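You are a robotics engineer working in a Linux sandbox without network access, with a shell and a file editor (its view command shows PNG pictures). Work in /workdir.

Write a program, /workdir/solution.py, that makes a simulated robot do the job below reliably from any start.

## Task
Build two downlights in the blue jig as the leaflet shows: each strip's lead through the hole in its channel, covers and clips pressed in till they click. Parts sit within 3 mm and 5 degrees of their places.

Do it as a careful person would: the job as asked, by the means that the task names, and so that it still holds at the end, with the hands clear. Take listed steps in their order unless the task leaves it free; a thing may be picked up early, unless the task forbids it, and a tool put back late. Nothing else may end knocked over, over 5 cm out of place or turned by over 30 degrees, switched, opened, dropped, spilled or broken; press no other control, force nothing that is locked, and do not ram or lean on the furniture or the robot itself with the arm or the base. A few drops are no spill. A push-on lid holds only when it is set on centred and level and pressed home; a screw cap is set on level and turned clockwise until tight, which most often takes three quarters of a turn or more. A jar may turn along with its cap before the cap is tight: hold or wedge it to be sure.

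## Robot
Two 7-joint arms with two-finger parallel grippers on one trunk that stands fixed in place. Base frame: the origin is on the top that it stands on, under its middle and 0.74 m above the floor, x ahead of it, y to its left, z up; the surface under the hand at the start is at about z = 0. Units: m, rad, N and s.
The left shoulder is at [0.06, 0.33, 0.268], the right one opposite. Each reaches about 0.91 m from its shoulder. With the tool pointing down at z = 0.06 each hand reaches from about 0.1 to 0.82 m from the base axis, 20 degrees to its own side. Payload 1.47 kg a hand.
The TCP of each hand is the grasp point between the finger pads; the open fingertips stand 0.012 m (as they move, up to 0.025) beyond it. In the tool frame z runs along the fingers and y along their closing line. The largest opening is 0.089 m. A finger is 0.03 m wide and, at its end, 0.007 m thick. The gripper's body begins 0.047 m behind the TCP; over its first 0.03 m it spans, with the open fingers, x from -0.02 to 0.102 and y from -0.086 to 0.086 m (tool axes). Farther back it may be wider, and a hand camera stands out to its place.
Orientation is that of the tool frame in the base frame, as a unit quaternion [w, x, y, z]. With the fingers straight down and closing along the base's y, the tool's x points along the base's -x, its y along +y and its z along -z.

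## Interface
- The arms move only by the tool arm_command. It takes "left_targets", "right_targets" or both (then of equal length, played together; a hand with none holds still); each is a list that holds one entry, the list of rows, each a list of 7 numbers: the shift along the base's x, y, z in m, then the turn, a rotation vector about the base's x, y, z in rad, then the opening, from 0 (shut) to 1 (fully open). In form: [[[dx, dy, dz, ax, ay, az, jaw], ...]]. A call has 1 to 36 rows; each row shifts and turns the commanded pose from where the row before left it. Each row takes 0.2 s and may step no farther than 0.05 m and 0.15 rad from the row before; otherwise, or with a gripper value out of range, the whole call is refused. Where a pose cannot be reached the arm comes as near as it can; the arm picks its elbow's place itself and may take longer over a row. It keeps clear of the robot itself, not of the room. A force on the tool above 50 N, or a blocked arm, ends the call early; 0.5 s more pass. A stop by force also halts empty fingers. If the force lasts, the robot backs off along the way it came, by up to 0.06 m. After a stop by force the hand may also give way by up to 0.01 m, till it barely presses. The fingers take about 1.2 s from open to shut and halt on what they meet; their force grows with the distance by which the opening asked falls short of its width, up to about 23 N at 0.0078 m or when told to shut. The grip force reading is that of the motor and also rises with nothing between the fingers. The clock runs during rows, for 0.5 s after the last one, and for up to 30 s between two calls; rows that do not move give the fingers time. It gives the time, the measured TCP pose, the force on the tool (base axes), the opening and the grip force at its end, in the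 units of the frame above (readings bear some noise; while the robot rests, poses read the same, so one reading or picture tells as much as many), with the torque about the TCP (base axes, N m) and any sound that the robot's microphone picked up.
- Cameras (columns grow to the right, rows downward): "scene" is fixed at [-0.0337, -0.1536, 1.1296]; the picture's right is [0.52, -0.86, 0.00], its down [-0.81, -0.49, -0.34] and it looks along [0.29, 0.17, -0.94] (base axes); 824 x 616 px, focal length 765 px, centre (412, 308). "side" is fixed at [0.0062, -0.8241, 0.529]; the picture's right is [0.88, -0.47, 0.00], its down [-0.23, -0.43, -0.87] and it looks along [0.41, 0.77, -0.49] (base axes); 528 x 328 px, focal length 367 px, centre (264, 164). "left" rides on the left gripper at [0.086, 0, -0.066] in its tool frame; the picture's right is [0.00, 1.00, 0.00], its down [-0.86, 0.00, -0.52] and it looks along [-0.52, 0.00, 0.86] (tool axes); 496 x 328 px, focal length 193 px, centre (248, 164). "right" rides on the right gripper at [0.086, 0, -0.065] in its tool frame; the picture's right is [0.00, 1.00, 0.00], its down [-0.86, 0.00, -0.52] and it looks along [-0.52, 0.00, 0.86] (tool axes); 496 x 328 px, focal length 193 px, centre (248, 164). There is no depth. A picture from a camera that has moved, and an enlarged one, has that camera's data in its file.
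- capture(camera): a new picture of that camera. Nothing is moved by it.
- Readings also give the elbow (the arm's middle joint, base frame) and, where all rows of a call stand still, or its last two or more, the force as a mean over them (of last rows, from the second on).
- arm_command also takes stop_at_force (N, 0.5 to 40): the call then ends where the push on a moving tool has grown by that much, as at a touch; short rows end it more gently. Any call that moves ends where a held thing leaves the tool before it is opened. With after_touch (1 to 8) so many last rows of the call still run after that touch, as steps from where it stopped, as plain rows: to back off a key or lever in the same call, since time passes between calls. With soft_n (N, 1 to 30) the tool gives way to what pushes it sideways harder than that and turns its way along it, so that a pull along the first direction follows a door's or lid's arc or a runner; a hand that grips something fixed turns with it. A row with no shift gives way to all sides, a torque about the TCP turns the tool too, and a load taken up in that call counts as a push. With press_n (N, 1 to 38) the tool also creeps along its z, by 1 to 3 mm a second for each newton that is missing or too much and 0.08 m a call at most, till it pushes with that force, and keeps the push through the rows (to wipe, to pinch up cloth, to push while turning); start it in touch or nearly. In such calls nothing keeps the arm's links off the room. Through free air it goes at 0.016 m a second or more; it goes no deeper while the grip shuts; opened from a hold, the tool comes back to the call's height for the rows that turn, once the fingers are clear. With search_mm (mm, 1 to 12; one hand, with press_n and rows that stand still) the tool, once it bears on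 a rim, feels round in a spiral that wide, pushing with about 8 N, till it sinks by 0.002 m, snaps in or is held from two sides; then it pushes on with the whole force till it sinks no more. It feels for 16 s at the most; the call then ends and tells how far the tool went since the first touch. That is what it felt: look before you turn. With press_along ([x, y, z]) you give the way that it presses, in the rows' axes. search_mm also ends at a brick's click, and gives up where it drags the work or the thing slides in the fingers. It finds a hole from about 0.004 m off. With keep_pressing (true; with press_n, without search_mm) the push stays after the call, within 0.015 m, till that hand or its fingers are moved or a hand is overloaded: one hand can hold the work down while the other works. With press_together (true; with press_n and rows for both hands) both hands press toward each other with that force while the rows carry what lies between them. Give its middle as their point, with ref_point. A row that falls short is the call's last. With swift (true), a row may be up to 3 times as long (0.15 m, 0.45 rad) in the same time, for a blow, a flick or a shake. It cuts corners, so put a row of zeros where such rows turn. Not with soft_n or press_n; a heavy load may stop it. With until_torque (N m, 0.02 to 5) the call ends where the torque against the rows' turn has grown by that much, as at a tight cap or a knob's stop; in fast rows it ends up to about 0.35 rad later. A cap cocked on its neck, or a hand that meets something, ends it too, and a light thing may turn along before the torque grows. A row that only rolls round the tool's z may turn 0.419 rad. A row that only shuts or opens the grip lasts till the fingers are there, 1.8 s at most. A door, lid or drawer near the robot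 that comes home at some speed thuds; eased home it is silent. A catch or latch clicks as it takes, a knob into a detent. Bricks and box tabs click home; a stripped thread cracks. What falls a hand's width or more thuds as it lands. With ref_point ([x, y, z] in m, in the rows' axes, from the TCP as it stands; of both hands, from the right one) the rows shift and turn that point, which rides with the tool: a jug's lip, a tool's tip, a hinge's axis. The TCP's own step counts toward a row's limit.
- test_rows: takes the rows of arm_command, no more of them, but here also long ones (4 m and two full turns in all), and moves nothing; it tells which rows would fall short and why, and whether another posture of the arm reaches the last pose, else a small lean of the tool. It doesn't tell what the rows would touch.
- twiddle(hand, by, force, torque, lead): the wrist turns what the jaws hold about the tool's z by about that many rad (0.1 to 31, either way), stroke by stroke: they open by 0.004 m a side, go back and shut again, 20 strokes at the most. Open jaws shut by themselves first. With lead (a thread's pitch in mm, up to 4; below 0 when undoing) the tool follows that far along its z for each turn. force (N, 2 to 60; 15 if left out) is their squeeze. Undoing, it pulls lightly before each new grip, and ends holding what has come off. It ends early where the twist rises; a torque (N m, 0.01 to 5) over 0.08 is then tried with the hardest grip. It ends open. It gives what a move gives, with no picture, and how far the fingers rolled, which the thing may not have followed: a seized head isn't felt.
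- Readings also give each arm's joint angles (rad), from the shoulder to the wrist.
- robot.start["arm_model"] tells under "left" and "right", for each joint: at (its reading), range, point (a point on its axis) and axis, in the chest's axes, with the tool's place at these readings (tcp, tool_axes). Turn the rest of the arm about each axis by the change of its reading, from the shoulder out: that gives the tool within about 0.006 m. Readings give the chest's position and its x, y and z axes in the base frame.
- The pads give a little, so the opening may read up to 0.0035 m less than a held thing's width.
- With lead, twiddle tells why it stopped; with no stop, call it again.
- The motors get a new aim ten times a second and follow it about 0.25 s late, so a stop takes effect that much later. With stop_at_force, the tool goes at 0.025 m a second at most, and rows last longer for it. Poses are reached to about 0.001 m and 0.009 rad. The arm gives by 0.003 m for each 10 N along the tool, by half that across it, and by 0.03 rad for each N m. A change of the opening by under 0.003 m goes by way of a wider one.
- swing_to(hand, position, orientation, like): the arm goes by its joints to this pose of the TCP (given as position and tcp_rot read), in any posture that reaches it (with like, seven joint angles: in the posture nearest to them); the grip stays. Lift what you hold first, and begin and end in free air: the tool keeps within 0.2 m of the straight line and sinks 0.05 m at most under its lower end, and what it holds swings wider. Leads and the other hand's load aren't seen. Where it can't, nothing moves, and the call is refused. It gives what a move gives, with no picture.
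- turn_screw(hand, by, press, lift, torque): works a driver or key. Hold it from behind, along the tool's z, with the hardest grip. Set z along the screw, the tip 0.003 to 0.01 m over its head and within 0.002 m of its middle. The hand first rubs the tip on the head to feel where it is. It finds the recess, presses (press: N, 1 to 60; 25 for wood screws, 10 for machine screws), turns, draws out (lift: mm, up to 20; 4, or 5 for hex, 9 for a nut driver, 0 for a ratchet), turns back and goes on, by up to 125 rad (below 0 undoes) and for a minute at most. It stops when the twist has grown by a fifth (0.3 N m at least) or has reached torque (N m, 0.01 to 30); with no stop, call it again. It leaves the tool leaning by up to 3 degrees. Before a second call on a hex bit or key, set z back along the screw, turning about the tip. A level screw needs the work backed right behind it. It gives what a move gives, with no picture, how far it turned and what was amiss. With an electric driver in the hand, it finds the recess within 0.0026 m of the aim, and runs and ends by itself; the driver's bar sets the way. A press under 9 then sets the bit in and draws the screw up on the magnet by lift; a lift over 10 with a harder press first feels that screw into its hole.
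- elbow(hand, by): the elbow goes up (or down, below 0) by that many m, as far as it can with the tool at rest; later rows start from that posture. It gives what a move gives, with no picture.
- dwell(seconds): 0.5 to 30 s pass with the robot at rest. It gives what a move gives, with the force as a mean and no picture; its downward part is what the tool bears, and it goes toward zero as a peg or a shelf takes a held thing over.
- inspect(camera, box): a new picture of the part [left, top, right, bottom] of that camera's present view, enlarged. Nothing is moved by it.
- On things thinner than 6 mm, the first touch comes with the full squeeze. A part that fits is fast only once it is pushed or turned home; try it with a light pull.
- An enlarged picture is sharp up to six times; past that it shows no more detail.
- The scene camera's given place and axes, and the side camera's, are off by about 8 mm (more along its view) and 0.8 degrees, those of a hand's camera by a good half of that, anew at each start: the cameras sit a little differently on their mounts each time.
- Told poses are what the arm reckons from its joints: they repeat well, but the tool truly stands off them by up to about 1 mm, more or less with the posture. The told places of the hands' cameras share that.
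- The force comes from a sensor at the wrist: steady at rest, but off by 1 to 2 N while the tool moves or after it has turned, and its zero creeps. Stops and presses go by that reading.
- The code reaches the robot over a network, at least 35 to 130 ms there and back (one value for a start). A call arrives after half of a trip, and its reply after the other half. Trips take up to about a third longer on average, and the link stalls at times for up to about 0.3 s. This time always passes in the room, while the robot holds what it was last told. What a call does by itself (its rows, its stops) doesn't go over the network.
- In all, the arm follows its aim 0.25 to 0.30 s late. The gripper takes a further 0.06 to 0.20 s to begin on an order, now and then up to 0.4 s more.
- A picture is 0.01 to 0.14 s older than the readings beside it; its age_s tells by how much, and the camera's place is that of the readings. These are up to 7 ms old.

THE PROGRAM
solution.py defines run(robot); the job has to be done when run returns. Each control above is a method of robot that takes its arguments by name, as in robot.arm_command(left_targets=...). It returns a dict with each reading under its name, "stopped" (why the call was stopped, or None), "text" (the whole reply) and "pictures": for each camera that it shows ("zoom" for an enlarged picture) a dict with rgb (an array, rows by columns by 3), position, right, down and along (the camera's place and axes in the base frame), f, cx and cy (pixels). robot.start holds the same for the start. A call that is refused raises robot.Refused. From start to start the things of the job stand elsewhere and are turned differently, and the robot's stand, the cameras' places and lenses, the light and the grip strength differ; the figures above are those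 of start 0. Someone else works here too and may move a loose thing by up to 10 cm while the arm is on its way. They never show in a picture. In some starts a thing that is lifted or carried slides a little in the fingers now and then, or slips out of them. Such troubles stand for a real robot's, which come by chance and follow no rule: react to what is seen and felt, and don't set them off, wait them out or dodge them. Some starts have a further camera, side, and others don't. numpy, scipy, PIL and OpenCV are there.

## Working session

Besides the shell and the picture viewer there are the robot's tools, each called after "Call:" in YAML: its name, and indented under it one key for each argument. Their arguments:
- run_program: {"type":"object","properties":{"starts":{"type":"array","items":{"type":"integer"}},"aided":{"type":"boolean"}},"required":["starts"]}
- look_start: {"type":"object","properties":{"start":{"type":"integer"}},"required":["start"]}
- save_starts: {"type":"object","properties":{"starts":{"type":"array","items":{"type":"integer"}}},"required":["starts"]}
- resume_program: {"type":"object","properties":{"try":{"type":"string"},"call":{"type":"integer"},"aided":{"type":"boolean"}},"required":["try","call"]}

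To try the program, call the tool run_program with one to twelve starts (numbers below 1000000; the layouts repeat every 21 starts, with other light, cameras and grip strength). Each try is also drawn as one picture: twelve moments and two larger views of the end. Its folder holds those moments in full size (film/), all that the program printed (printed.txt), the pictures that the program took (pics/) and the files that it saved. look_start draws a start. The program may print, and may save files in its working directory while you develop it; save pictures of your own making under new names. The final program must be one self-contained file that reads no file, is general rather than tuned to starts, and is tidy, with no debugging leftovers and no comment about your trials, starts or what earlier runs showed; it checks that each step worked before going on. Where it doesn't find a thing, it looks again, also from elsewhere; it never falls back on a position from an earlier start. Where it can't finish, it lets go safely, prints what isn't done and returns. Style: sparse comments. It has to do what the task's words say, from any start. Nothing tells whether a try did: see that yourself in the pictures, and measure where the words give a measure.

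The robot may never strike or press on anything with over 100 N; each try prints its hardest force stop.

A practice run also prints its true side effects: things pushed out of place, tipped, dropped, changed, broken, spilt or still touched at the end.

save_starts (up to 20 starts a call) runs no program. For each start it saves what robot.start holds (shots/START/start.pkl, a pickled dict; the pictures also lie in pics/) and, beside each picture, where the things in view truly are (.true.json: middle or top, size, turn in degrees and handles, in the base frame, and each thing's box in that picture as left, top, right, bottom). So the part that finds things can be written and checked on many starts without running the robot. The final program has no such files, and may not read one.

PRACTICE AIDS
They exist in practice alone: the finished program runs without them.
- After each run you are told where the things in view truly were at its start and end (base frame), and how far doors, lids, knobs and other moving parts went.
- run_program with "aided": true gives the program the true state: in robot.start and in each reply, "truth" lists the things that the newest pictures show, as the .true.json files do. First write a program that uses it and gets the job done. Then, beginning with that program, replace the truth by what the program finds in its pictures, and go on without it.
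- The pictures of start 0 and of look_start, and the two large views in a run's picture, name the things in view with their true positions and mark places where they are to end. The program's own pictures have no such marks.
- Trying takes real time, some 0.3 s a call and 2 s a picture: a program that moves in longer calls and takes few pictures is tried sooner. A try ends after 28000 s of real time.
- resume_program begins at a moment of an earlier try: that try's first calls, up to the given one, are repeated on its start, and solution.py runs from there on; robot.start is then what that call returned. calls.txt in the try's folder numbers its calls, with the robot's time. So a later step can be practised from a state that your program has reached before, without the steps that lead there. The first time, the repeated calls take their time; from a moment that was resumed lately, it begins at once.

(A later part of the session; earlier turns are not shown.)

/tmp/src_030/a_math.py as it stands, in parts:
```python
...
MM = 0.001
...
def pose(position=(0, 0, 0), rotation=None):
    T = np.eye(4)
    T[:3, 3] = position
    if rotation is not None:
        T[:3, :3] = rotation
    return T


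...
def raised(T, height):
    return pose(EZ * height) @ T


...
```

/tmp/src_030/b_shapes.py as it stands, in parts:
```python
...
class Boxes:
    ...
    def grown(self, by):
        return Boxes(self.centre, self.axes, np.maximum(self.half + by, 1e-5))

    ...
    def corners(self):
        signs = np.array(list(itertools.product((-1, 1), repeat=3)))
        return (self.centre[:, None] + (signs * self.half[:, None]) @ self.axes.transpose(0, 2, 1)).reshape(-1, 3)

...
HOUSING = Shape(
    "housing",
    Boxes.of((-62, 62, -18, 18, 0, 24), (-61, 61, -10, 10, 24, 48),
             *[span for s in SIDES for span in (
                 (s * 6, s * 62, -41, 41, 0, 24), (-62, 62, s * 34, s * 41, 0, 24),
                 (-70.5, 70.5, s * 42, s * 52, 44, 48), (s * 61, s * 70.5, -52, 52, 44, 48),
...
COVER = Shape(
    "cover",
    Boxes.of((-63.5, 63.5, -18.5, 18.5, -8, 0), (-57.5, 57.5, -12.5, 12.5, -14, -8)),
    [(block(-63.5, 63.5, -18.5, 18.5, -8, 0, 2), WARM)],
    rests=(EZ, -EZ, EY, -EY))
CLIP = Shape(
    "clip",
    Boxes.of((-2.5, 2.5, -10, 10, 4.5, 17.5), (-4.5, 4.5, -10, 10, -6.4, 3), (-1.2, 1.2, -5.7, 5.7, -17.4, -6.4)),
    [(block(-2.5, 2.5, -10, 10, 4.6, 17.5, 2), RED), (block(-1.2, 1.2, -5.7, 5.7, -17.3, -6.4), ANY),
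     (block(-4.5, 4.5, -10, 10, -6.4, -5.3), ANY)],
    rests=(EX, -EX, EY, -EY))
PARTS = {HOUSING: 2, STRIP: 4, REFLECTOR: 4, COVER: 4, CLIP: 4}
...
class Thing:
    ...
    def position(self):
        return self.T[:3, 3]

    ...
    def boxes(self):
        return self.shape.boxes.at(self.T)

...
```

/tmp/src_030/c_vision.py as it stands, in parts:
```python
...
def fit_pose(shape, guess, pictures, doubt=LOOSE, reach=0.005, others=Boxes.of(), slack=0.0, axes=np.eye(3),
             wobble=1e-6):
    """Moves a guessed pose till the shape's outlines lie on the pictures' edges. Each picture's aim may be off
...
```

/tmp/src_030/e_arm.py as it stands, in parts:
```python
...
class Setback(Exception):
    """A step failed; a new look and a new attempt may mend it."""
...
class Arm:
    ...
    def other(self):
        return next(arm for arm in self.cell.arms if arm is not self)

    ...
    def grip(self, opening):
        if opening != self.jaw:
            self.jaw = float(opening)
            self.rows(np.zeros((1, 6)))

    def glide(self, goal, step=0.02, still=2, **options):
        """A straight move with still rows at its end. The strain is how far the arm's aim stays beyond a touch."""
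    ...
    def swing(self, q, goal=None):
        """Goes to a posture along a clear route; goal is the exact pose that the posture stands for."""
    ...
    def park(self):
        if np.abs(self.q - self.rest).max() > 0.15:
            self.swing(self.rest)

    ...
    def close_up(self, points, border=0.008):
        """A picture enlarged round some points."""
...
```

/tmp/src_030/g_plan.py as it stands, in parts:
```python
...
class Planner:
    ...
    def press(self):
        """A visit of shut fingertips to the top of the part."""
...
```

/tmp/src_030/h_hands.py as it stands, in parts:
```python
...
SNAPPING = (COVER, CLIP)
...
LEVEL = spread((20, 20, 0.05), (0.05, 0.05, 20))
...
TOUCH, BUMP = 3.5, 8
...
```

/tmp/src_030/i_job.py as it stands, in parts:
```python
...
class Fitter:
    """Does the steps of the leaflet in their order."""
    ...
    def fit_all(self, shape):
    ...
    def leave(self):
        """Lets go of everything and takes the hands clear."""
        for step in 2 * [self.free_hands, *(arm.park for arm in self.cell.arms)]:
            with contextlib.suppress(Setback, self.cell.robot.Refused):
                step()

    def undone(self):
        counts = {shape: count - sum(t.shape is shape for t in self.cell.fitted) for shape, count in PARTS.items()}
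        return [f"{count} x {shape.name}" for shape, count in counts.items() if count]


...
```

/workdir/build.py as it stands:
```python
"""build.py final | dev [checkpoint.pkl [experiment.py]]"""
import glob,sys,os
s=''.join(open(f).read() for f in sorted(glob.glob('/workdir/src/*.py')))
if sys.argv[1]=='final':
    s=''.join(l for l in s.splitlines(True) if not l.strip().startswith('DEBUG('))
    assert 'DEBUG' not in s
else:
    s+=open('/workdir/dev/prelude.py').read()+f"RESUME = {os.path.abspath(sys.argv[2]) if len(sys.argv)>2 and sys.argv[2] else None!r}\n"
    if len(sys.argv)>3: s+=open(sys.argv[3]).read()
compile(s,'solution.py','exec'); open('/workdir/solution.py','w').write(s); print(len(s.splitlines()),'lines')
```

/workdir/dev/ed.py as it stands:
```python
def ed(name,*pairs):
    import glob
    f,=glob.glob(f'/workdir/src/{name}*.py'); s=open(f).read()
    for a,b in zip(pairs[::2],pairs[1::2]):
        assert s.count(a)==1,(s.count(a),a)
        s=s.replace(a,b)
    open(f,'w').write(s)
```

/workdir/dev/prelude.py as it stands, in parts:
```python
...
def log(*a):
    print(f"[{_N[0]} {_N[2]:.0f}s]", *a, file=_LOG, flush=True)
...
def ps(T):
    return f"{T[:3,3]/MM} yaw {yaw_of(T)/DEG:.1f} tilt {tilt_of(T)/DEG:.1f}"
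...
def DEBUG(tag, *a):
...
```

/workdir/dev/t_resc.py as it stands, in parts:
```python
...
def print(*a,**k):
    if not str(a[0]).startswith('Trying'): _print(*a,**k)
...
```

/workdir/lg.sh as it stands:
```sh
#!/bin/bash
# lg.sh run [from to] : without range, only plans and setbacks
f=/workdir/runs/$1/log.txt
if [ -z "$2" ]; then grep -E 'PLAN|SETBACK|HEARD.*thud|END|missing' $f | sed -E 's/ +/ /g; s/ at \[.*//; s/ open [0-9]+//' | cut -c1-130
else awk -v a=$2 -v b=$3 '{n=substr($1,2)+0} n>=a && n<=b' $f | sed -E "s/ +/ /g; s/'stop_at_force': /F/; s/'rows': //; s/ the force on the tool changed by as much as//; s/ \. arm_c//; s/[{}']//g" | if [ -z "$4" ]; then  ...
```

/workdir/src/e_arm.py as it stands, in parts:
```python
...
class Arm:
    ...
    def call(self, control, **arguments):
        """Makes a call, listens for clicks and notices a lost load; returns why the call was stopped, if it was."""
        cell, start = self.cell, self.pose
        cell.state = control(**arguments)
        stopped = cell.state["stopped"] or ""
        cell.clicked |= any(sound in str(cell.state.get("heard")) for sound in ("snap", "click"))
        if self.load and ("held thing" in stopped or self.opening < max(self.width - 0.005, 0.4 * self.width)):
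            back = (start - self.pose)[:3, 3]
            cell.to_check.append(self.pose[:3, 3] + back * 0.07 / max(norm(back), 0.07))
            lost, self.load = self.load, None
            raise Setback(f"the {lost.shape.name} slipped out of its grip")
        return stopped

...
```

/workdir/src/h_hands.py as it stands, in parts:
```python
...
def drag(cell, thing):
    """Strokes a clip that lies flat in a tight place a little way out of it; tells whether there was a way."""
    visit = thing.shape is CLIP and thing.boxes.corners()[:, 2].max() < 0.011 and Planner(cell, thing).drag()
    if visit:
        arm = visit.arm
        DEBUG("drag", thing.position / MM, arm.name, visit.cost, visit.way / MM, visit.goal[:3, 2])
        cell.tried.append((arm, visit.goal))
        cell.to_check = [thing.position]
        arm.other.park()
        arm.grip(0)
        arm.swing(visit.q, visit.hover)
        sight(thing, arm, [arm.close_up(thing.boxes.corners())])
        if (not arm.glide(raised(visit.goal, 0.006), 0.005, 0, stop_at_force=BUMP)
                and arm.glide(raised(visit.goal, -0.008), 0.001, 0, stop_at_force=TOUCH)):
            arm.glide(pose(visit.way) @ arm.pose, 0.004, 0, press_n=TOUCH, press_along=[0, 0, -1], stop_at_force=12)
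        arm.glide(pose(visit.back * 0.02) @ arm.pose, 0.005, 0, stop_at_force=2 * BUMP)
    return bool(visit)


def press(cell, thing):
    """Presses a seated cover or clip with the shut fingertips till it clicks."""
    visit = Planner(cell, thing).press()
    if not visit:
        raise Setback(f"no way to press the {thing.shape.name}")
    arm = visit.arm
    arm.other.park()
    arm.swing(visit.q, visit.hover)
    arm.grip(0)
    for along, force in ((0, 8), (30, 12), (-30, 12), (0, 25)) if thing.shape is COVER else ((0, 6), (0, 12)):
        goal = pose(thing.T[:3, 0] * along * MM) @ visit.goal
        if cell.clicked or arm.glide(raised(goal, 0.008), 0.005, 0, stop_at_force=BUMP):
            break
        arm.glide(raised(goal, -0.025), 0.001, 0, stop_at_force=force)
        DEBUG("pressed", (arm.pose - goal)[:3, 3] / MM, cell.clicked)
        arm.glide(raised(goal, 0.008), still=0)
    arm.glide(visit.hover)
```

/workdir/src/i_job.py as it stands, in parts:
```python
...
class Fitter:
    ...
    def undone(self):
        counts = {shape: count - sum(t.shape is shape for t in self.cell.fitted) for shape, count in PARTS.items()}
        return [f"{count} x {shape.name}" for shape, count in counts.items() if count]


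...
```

```bash
cd /workdir && ls runs/030_start173/d | grep ck7; cat > dev/x_pop.py <<'E'
def EXPERIMENT(fitter):
    cell = fitter.cell
    for thing in sorted((t for t in cell.things if t.shape is COVER), key=lambda t: -t.position[1])[:2]:
        cell.clicked = False
        press(cell, thing)
        log("RESULT", ps(thing.T), cell.clicked)
    fitter.leave()
E
python3 build.py dev runs/030_start173/d/ck732.pkl dev/x_pop.py
```

```text
ck704.pkl
ck732.pkl
ck757.pkl
ck784.pkl
2581 lines
```

Call:
resume_program:
  try: "030_start173"
  call: 732
  aided: true

```text
start 173: the program ran to its end; ended at 974 s after 26 calls; force stops 0; side effects: none; picture: runs/031_start173/film.png
truly, at the start (base frame, m): downlight housing middle [0.301, 0.396, 0.024], turned 1.0 degrees; wired led strip middle [0.478, 0.52, 0.034], turned 7.0 degrees; channel reflector middle [0.106, -0.047, 0.011], turned 115.0 degrees; wired led strip middle [0.519, 0.602, 0.02], turned -149.0 degrees; channel reflector middle [0.246, -0.055, 0.011], turned -32.0 degrees; downlight housing middle [0.074, 0.531, 0.024], turned 33.0 degrees; wired led strip middle [0.328, 0.28, 0.03], turned -161.0 degrees; channel reflector middle [0.27, -0.163, 0.011], turned -36.0 degrees; wired led strip middle [0.5, 0.385, 0.013], turned 98.0 degrees; channel reflector middle [0.271, -0.314, 0.011], turned 39.0 degrees; channel cover middle [0.441, -0.024, 0.007], turned -3.0 degrees; spring clip middle [0.516, 0.192, 0.005], turned 0.0 degrees; channel cover middle [0.452, -0.088, 0.007], turned -4.0 degrees; spring clip middle [0.123, 0.101, 0.005], turned -94.0 degrees; channel cover middle [0.437, -0.161, 0.007], turned -1.0 degrees; spring clip middle [0.465, 0.026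, 0.005], turned -174.0 degrees
truly, at the end (base frame, m): downlight housing middle [0.331, 0.235, 0.054], turned 0.0 degrees; wired led strip middle [0.33, 0.131, 0.036], turned 0.0 degrees; channel reflector middle [0.33, 0.131, 0.067], turned -180.0 degrees; wired led strip middle [0.33, 0.261, 0.036], turned -180.0 degrees; channel reflector middle [0.331, 0.21, 0.067], turned 0.0 degrees; downlight housing middle [0.33, 0.104, 0.054], turned 0.0 degrees; wired led strip middle [0.33, 0.209, 0.036], turned 180.0 degrees; channel reflector middle [0.331, 0.261, 0.067], turned 0.0 degrees; wired led strip middle [0.331, 0.079, 0.036], turned 0.0 degrees; channel reflector middle [0.33, 0.078, 0.067], turned 0.0 degrees; channel cover middle [0.331, 0.261, 0.079], turned 0.0 degrees; spring clip middle [0.516, 0.192, 0.005], turned 0.0 degrees; channel cover middle [0.33, 0.078, 0.079], turned 0.0 degrees; spring clip middle [0.123, 0.101, 0.005], turned -94.0 degrees; channel cover middle [0.33, 0.13, 0.079], turned 0.0 degrees; spring clip middle [0.465, 0.026, 0.005], turned -174.0 degrees
```

```bash
cd /workdir; ./lg.sh 031_start173 730 800; grep -n "clicked" src/*.py | cut -c1-160
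```

```text
[733 927s] . swing l [330.6 260.7 169.5] w 46.0
[735 930s] l 1 [0. 0. 0.] jaw 0.0 [330.6 260.7 170.6] w 0.0 
[736 933s] l F8, 11 [ 0.2 0.2 -52.4] jaw 0.0 [330.5 260.8 116.9] w 0.0
[737 936s] l F8, 32 [ 0.3 0.1 -31.7] jaw 0.0 [330.8 260.7 111.4] w 0.0 STOP row 10 
[737 936s] HEARD [heard: snap] snap
[737 936s] pressed [-0. -0.2 1.2] True
[738 936s] l 1 [0. 0.2 6.8] jaw 0.0 [330.6 260.8 118.3] w 0.0 
[739 938s] l 5 [ 0.2 0.1 51.9] jaw 0.0 [331.1 261.2 170.1] w 0.0
[739 938s] RESULT [330.8 260.9 85.8] yaw -179.8 tilt 0.1 True
[740 939s] . swing l [330. 208.6 170.3] w 0.0
[742 943s] l F8, 11 [ 0.2 0.3 -52.1] jaw 0.0 [330.3 209.3 118.4] w 0.0
[743 946s] l F8, 34 [ -0.2 0.1 -33.3] jaw 0.0 [330.2 209.4 111.3] w 0.0 STOP row 12 
[743 946s] pressed [0.1 0. 1.2] False
[744 947s] l 1 [-0.1 -0. 6.8] jaw 0.0 [329.6 209.6 117.8] w 0.0 
[745 949s] l F8, 7 [30.5 -0.1 0.3] jaw 0.0 [360.7 209.1 118.3] w 0.0 
[746 952s] l F12, 34 [ -0.6 0.4 -33.2] jaw 0.0 [361.3 209.2 111.3] w 0.0 STOP row 13 
[746 952s] pressed [ 1.2 -0.3 1.2] False
[747 953s] l 1 [-1.2 0.3 6.8] jaw 0.0 [359.8 209.9 117.8] w 0.0 
[748 956s] l F8, 12 [-59.7 -0.6 0.2] jaw 0.0 [299.5 208.9 117.7] w 0.0
[749 959s] l F12, 33 [ 0.6 0.4 -32.7] jaw 0.0 [299.7 209. 111.4] w 0.0 STOP row 12 
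[749 959s] pressed [-0.4 -0.3 1.4] False
[750 960s] l 1 [0.4 0.3 6.6] jaw 0.0 [299.6 208.8 117.4] w 0.0 
[751 962s] l F8, 7 [30.5 0.6 0.7] jaw 0.0 [330.7 209.5 118.4] w 0.0 
[752 966s] l F25, 34 [ -0.6 -0.1 -33.3] jaw 0.0 [330.7 209.3 111.5] F [-0.4 0.3 1.4] w 0.0 STOP row 18 
[752 966s] pressed [ 0.6 -0.1 1.4] False
[753 966s] l 1 [-0.6 0.1 6.6] jaw 0.0 [330.6 209.8 117.8] w 0.0 
[754 968s] l 5 [-0.5 -0.4 52.3] jaw 0.0 [329.8 209.8 170.1] w 0.0
[754 968s] RESULT [330.1 209.4 85.7] yaw 0.2 tilt 0.1 False
[756 972s] . swing l [271.1 541.7 360.4] w 0.0
[758 974s] END real 61 cpu 1
src/e_arm.py:134:        cell.clicked |= any(sound in str(cell.state.get("heard")) for sound in ("snap", "click"))
src/f_cell.py:23:        self.tried, self.to_check, self.clicked = [], [], False
src/h_hands.py:117:    cell.to_check, cell.clicked = [thing.position], False
src/h_hands.py:165:    """Lowers the load till it is home, and tells whether it is. A clip is home only once it has clicked."""
src/h_hands.py:172:    DEBUG("touch", (arm.pose - visit.goal)[:3, 3] / MM, cell.clicked)
src/h_hands.py:173:    if snaps and not cell.clicked and abs(short) < STOP_SHORT[shape.name]:
src/h_hands.py:175:    return cell.clicked or not visit.target.base or (short < STOP_SHORT[shape.name] and not (snaps and shape is CLIP))
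src/h_hands.py:212:    if not cell.clicked:
src/h_hands.py:274:        if cell.clicked or arm.glide(raised(goal, 0.008), 0.005, 0, stop_at_force=BUMP):
src/h_hands.py:277:        DEBUG("pressed", (arm.pose - goal)[:3, 3] / MM, cell.clicked)
src/i_job.py:79:        if thing.shape in SNAPPING and not cell.clicked:
src/i_job.py:83:            if not cell.clicked:
src/i_job.py:86:        cell.clicked, thing.seat = False, seat
src/i_job.py:94:            if sits_on(thing, seat) and (cell.clicked or self.pressed.count(seat) < 2):
```

```bash
cd /workdir
grep -h "heard:" runs/0*/log.txt | sed -E "s/.*(heard: [^']*)'.*/\1/" | sort | uniq -c
grep -h -E "placed #[0-9]+ reflector" runs/02[0-9]*/log.txt runs/030*/log.txt | grep -E " 7[67]\.[0-9 ]\]" | awk '{print $7}' | sort -n | uniq -c | tr '\n' ' '; echo
for s in cover clip; do grep -h -E "placed #[0-9]+ $s" runs/02[4-9]*/log.txt runs/030*/log.txt | grep -E " (8[56]|5[567])\.[0-9 ]\]" | awk '{print $7}' | sort -n | head -8 | tr '\n' ' '; echo; done
sed -n '/def press/,/^$/p' src/g_plan.py; cat dev/fake.py | head -70
```

```text
      1 heard: pop
    598 heard: snap
     47 heard: thud
      1 0.71       1 0.85       3 0.94       2 0.95       7 0.97      18 0.98      29 0.99     174 1.00 
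0.77 0.84 0.87 0.87 0.87 0.87 0.88 0.88 
0.74 0.76 0.79 0.80 0.87 0.90 0.91 0.93 
    def press(self):
        """A visit of shut fingertips to the top of the part."""
        def work_out(arm, goal):
            visit = access(goal, 0.0, self.solid, [EZ])
            return visit and reached(visit, arm, Boxes.of(), self.solid)

# kinematic stand-in for planner checks
exec(open('/workdir/dev/lib.py').read())
class Fake:
    class Refused(Exception): pass
    def __init__(s,i):
        s.start=START(i); s.s=dict(s.start,text='',stopped=None); s.ch={h:Chain(s.start,h) for h in HANDS}; s.swings=0
    def set(s,h,q):
        T=s.ch[h].forward(q)[0]; s.s=dict(s.s,**{h+'_position':T[:3,3],h+'_tcp_rot':to_quaternion(T[:3,:3]),h+'_joint angles':q}); return s.s
    def swing_to(s,hand,position,orientation,like): s.swings+=1; return s.set(hand,np.array(like))
    def dwell(s,seconds): return s.s
    def arm_command(s,**k):
        h='left' if 'left_targets' in k else 'right'; R=np.array(k[h+'_targets'][0]); q=np.array(s.s[h+'_joint angles']); T=s.ch[h].forward(q)[0]; d=R.sum(0)
        q2=s.ch[h].solve(pose(T[:3,3]+d[:3],rot(d[3:6])@T[:3,:3]),q)
        if q2 is None: print('   ROW FAIL',q); q2=q
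        s.s[h+'_gripper_width']=R[-1,6]*FULL_OPENING or s.w[h]
        return s.set(h,q2)
class FF:
    def __init__(s,T): s.T=T; s.support=s.belief=1; s.count=99
def fit_pose(shape,guess,*a,**k): return FF(guess)
settle=fit_pose
Cell.look_round=Cell.look_everywhere=lambda *a:OUT.append("LOOK")
Arm.close_up=lambda *a,**k:None
_take=take
def take(thing,visit):
    visit.arm.robot.w[visit.arm.name]=visit.grasp.width
    OUT.append(f"{thing.shape.name[:2]}{visit.arm.name[0].upper()}{visit.cost:.1f}"+('' if visit.grasp.firm else f'w{visit.grasp.width*1000:.0f}')); _take(thing,visit)
_lower=lower
def lower(visit,shape):
    _lower(visit,shape); b=visit.target.base
    visit.arm.cell.clicked=bool(b and shape in SNAPPING)
    if not b or b.shape is RACK: OUT[-1]+='>aside'
    if not b:
        T=visit.target.T; up=max((T[:3,:3]@u for u in shape.rests[:2 if shape is CLIP else 1]),key=lambda u:u[2]); T=pose(T[:3,3],aligning(up,EZ)@T[:3,:3]); visit.target.seat=raised(T,-shape.boxes.at(T).lowest())
    return True
_lay=lay_down
def lay_down(arm):
    OUT.append('LAYDOWN'); load=arm.load; g=arm.grip
    def grip(o): arm.cell.things.append(Thing(load.shape,arm.pose@load.T)); g(o)
    arm.grip=grip; _lay(arm); del arm.grip; arm.cell.to_check=[]
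    if OUT.count('LAYDOWN')>2: raise KeyboardInterrupt
Logged=Fake
def DEBUG(*a):
    if a[0]=='checkpoint': _dump(a[1],f'/tmp/fail{s}.pkl')
    if a[0]=='SETBACK': OUT.append(str(a[1])); raise KeyboardInterrupt
W=pickle.load(open('/workdir/dev/worlds.pkl','rb')); SH={s.name:s for s in (JIG,RACK,HOLDER,LEAFLET,*PARTS)}
def world(s):
    r=Fake(s%21 if s%21<20 else 0); r.w={}; c=Cell(r); c.low,c.high,th=W[s]
    c.things+=[Thing(SH.get(n) or Shape(n,Boxes(h*[0,0,1],np.eye(3)[None],h)),T) for n,T,h in th if n!='stand']; c.jig=c.things[1]; c.choose_rests(); Cell.explore=lambda c:None
    return c
def built(s):
    c=world(s); f=Fitter(c)
    for shape in PARTS:
        bases=[c.jig] if shape is HOUSING else [t for t in c.fitted if t.shape is HOUSING]
        f.open_seats[shape]=seats=[Target(b,k@seat_of(shape)) for b in bases for k in TWINS]
        if shape is not CLIP:
            for t in c.loose(shape): t.seat=seats.pop(); t.T=t.seat.T; c.fitted.append(t)
    return f
if __name__=='__main__':
  for s in list(map(int,sys.argv[1:])) or W:
    OUT=[]; c=world(s); t0=time.time()
    try: Fitter(c).build()
    except KeyboardInterrupt: pass
    print(s%21,round(time.time()-t0),'s',c.robot.swings,' '.join(OUT),flush=True)
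```

```bash
cd /workdir && cat > /tmp/e.py <<'E'
import sys; sys.path.insert(0,'/workdir/dev')
from ed import ed
ed('e_','''        """Makes a call, listens for clicks and notices a lost load; returns why the call was stopped, if it was."""
''','''        """Makes a call, listens for clicks and pops and notices a lost load; returns why it was stopped, if it was."""
''','''        stopped = cell.state["stopped"] or ""
        cell.clicked |= any(sound in str(cell.state.get("heard")) for sound in ("snap", "click"))
''','''        stopped, heard = cell.state["stopped"] or "", str(cell.state.get("heard"))
        clicks = heard.count("snap") + heard.count("click")
        cell.clicked |= clicks > 0
        cell.latched += clicks - heard.count("pop")
''')
ed('f_','''        self.tried, self.to_check, self.clicked = [], [], False
''','''        self.tried, self.to_check, self.clicked, self.latched = [], [], False, 0
''')
ed('h_','''    """Presses a seated cover or clip with the shut fingertips till it clicks."""
''','''    """Presses a seated cover or clip with the shut fingertips till it clicks; tells whether it is still there."""
''','''    arm = visit.arm
    arm.other.park()
    arm.swing(visit.q, visit.hover)
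    arm.grip(0)
    for along''','''    arm, cell.clicked = visit.arm, False
    arm.other.park()
    arm.swing(visit.q, visit.hover)
    arm.grip(0)
    for along''','''        arm.glide(raised(goal, 0.008), still=0)
    arm.glide(visit.hover)
''','''        arm.glide(raised(goal, 0.008), still=0)
    arm.glide(visit.hover)
    picture, others = arm.close_up(thing.boxes.corners()), cell.others(thing).grown(-0.5 * MM)
    fit = fit_pose(thing.shape, thing.T, [picture], LEVEL, 0.003, others, 0.4 * MM)
    DEBUG("seen", thing, fit, picture)
    return fit.belief > 0.5
''')
ed('i_','''        cell.clicked, thing.seat = False, seat
        cell.fitted.append(thing)
        self.open_seats[thing.shape].remove(seat)
''','''        thing.seat = seat
        cell.fitted.append(thing)
        self.open_seats[thing.shape].remove(seat)
        self.refasten()

    def refasten(self):
        """If a cover or clip has popped loose, presses them, the newest first, till one clicks in again."""
        cell = self.cell
        suspects = [thing for thing in cell.fitted[::-1] if thing.shape in SNAPPING]
        try:
            still_there = {thing: press(cell, thing) for thing in suspects if cell.latched < len(suspects)}
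        finally:
            cell.clicked = False
        if cell.latched < len(suspects):
            thing = min(suspects, key=lambda thing: still_there.get(thing, True))
            cell.fitted.remove(thing)
            cell.to_check.append(thing.position)
            self.open_seats[thing.shape].append(thing.seat)
            raise Setback(f"a {thing.shape.name} has come loose")
''','''        for shape in PARTS:
            if not self.fit_all(shape):''','''        for shape in (*PARTS, *SNAPPING):  # at the end, whatever has come loose again
            if not self.fit_all(shape):''',
'''        return [f"{count} x {shape.name}" for shape, count in counts.items() if count]
''','''        popped = sum(thing.shape in SNAPPING for thing in self.cell.fitted) > self.cell.latched
        return [f"{count} x {shape.name}" for shape, count in counts.items() if count] + ["a popped part"] * popped
''')
E
python3 /tmp/e.py; awk 'length>120' src/*.py
cat > dev/x_pop.py <<'E'
def EXPERIMENT(fitter):
    cell = fitter.cell
    cell.latched = 3
    fitter.refasten()
    log("RESULT latched", cell.latched, fitter.undone())
    log("RESULT clips", fitter.fit_all(CLIP), cell.latched, fitter.undone())
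    cell.latched -= 1
    try:
        fitter.refasten()
    except Setback as e:
        log("RESULT", e, cell.latched, fitter.undone())
    fitter.leave()
E
python3 build.py dev runs/030_start173/d/ck732.pkl dev/x_pop.py
```

```text
2609 lines
```

Call:
resume_program:
  try: "030_start173"
  call: 732
  aided: true

```text
start 173: the program ran to its end; ended at 1532 s after 358 calls; force stops 0; side effects: none; picture: runs/032_start173/film.png
truly, at the start (base frame, m): downlight housing middle [0.301, 0.396, 0.024], turned 1.0 degrees; wired led strip middle [0.478, 0.52, 0.034], turned 7.0 degrees; channel reflector middle [0.106, -0.047, 0.011], turned 115.0 degrees; wired led strip middle [0.519, 0.602, 0.02], turned -149.0 degrees; channel reflector middle [0.246, -0.055, 0.011], turned -32.0 degrees; downlight housing middle [0.074, 0.531, 0.024], turned 33.0 degrees; wired led strip middle [0.328, 0.28, 0.03], turned -161.0 degrees; channel reflector middle [0.27, -0.163, 0.011], turned -36.0 degrees; wired led strip middle [0.5, 0.385, 0.013], turned 98.0 degrees; channel reflector middle [0.271, -0.314, 0.011], turned 39.0 degrees; channel cover middle [0.441, -0.024, 0.007], turned -3.0 degrees; spring clip middle [0.516, 0.192, 0.005], turned 0.0 degrees; channel cover middle [0.452, -0.088, 0.007], turned -4.0 degrees; spring clip middle [0.123, 0.101, 0.005], turned -94.0 degrees; channel cover middle [0.437, -0.161, 0.007], turned -1.0 degrees; spring clip middle [0.465, 0.026, 0.005], turned -174.0 degrees
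truly, at the end (base frame, m): downlight housing middle [0.331, 0.235, 0.054], turned 0.0 degrees; downlight housing middle [0.33, 0.105, 0.054], turned 0.0 degrees; channel cover middle [0.331, 0.261, 0.079], turned 0.0 degrees; spring clip middle [0.249, 0.235, 0.057], turned 180.0 degrees; channel cover middle [0.33, 0.079, 0.079], turned 0.0 degrees; spring clip middle [0.412, 0.105, 0.057], turned 179.0 degrees; channel cover middle [0.331, 0.131, 0.079], turned 0.0 degrees; spring clip middle [0.248, 0.105, 0.057], turned 0.0 degrees; channel cover middle [0.331, 0.209, 0.079], turned 0.0 degrees; spring clip middle [0.413, 0.235, 0.057], turned -180.0 degrees; strip holder middle [0.487, 0.448, 0.028], turned -83.0 degrees
```

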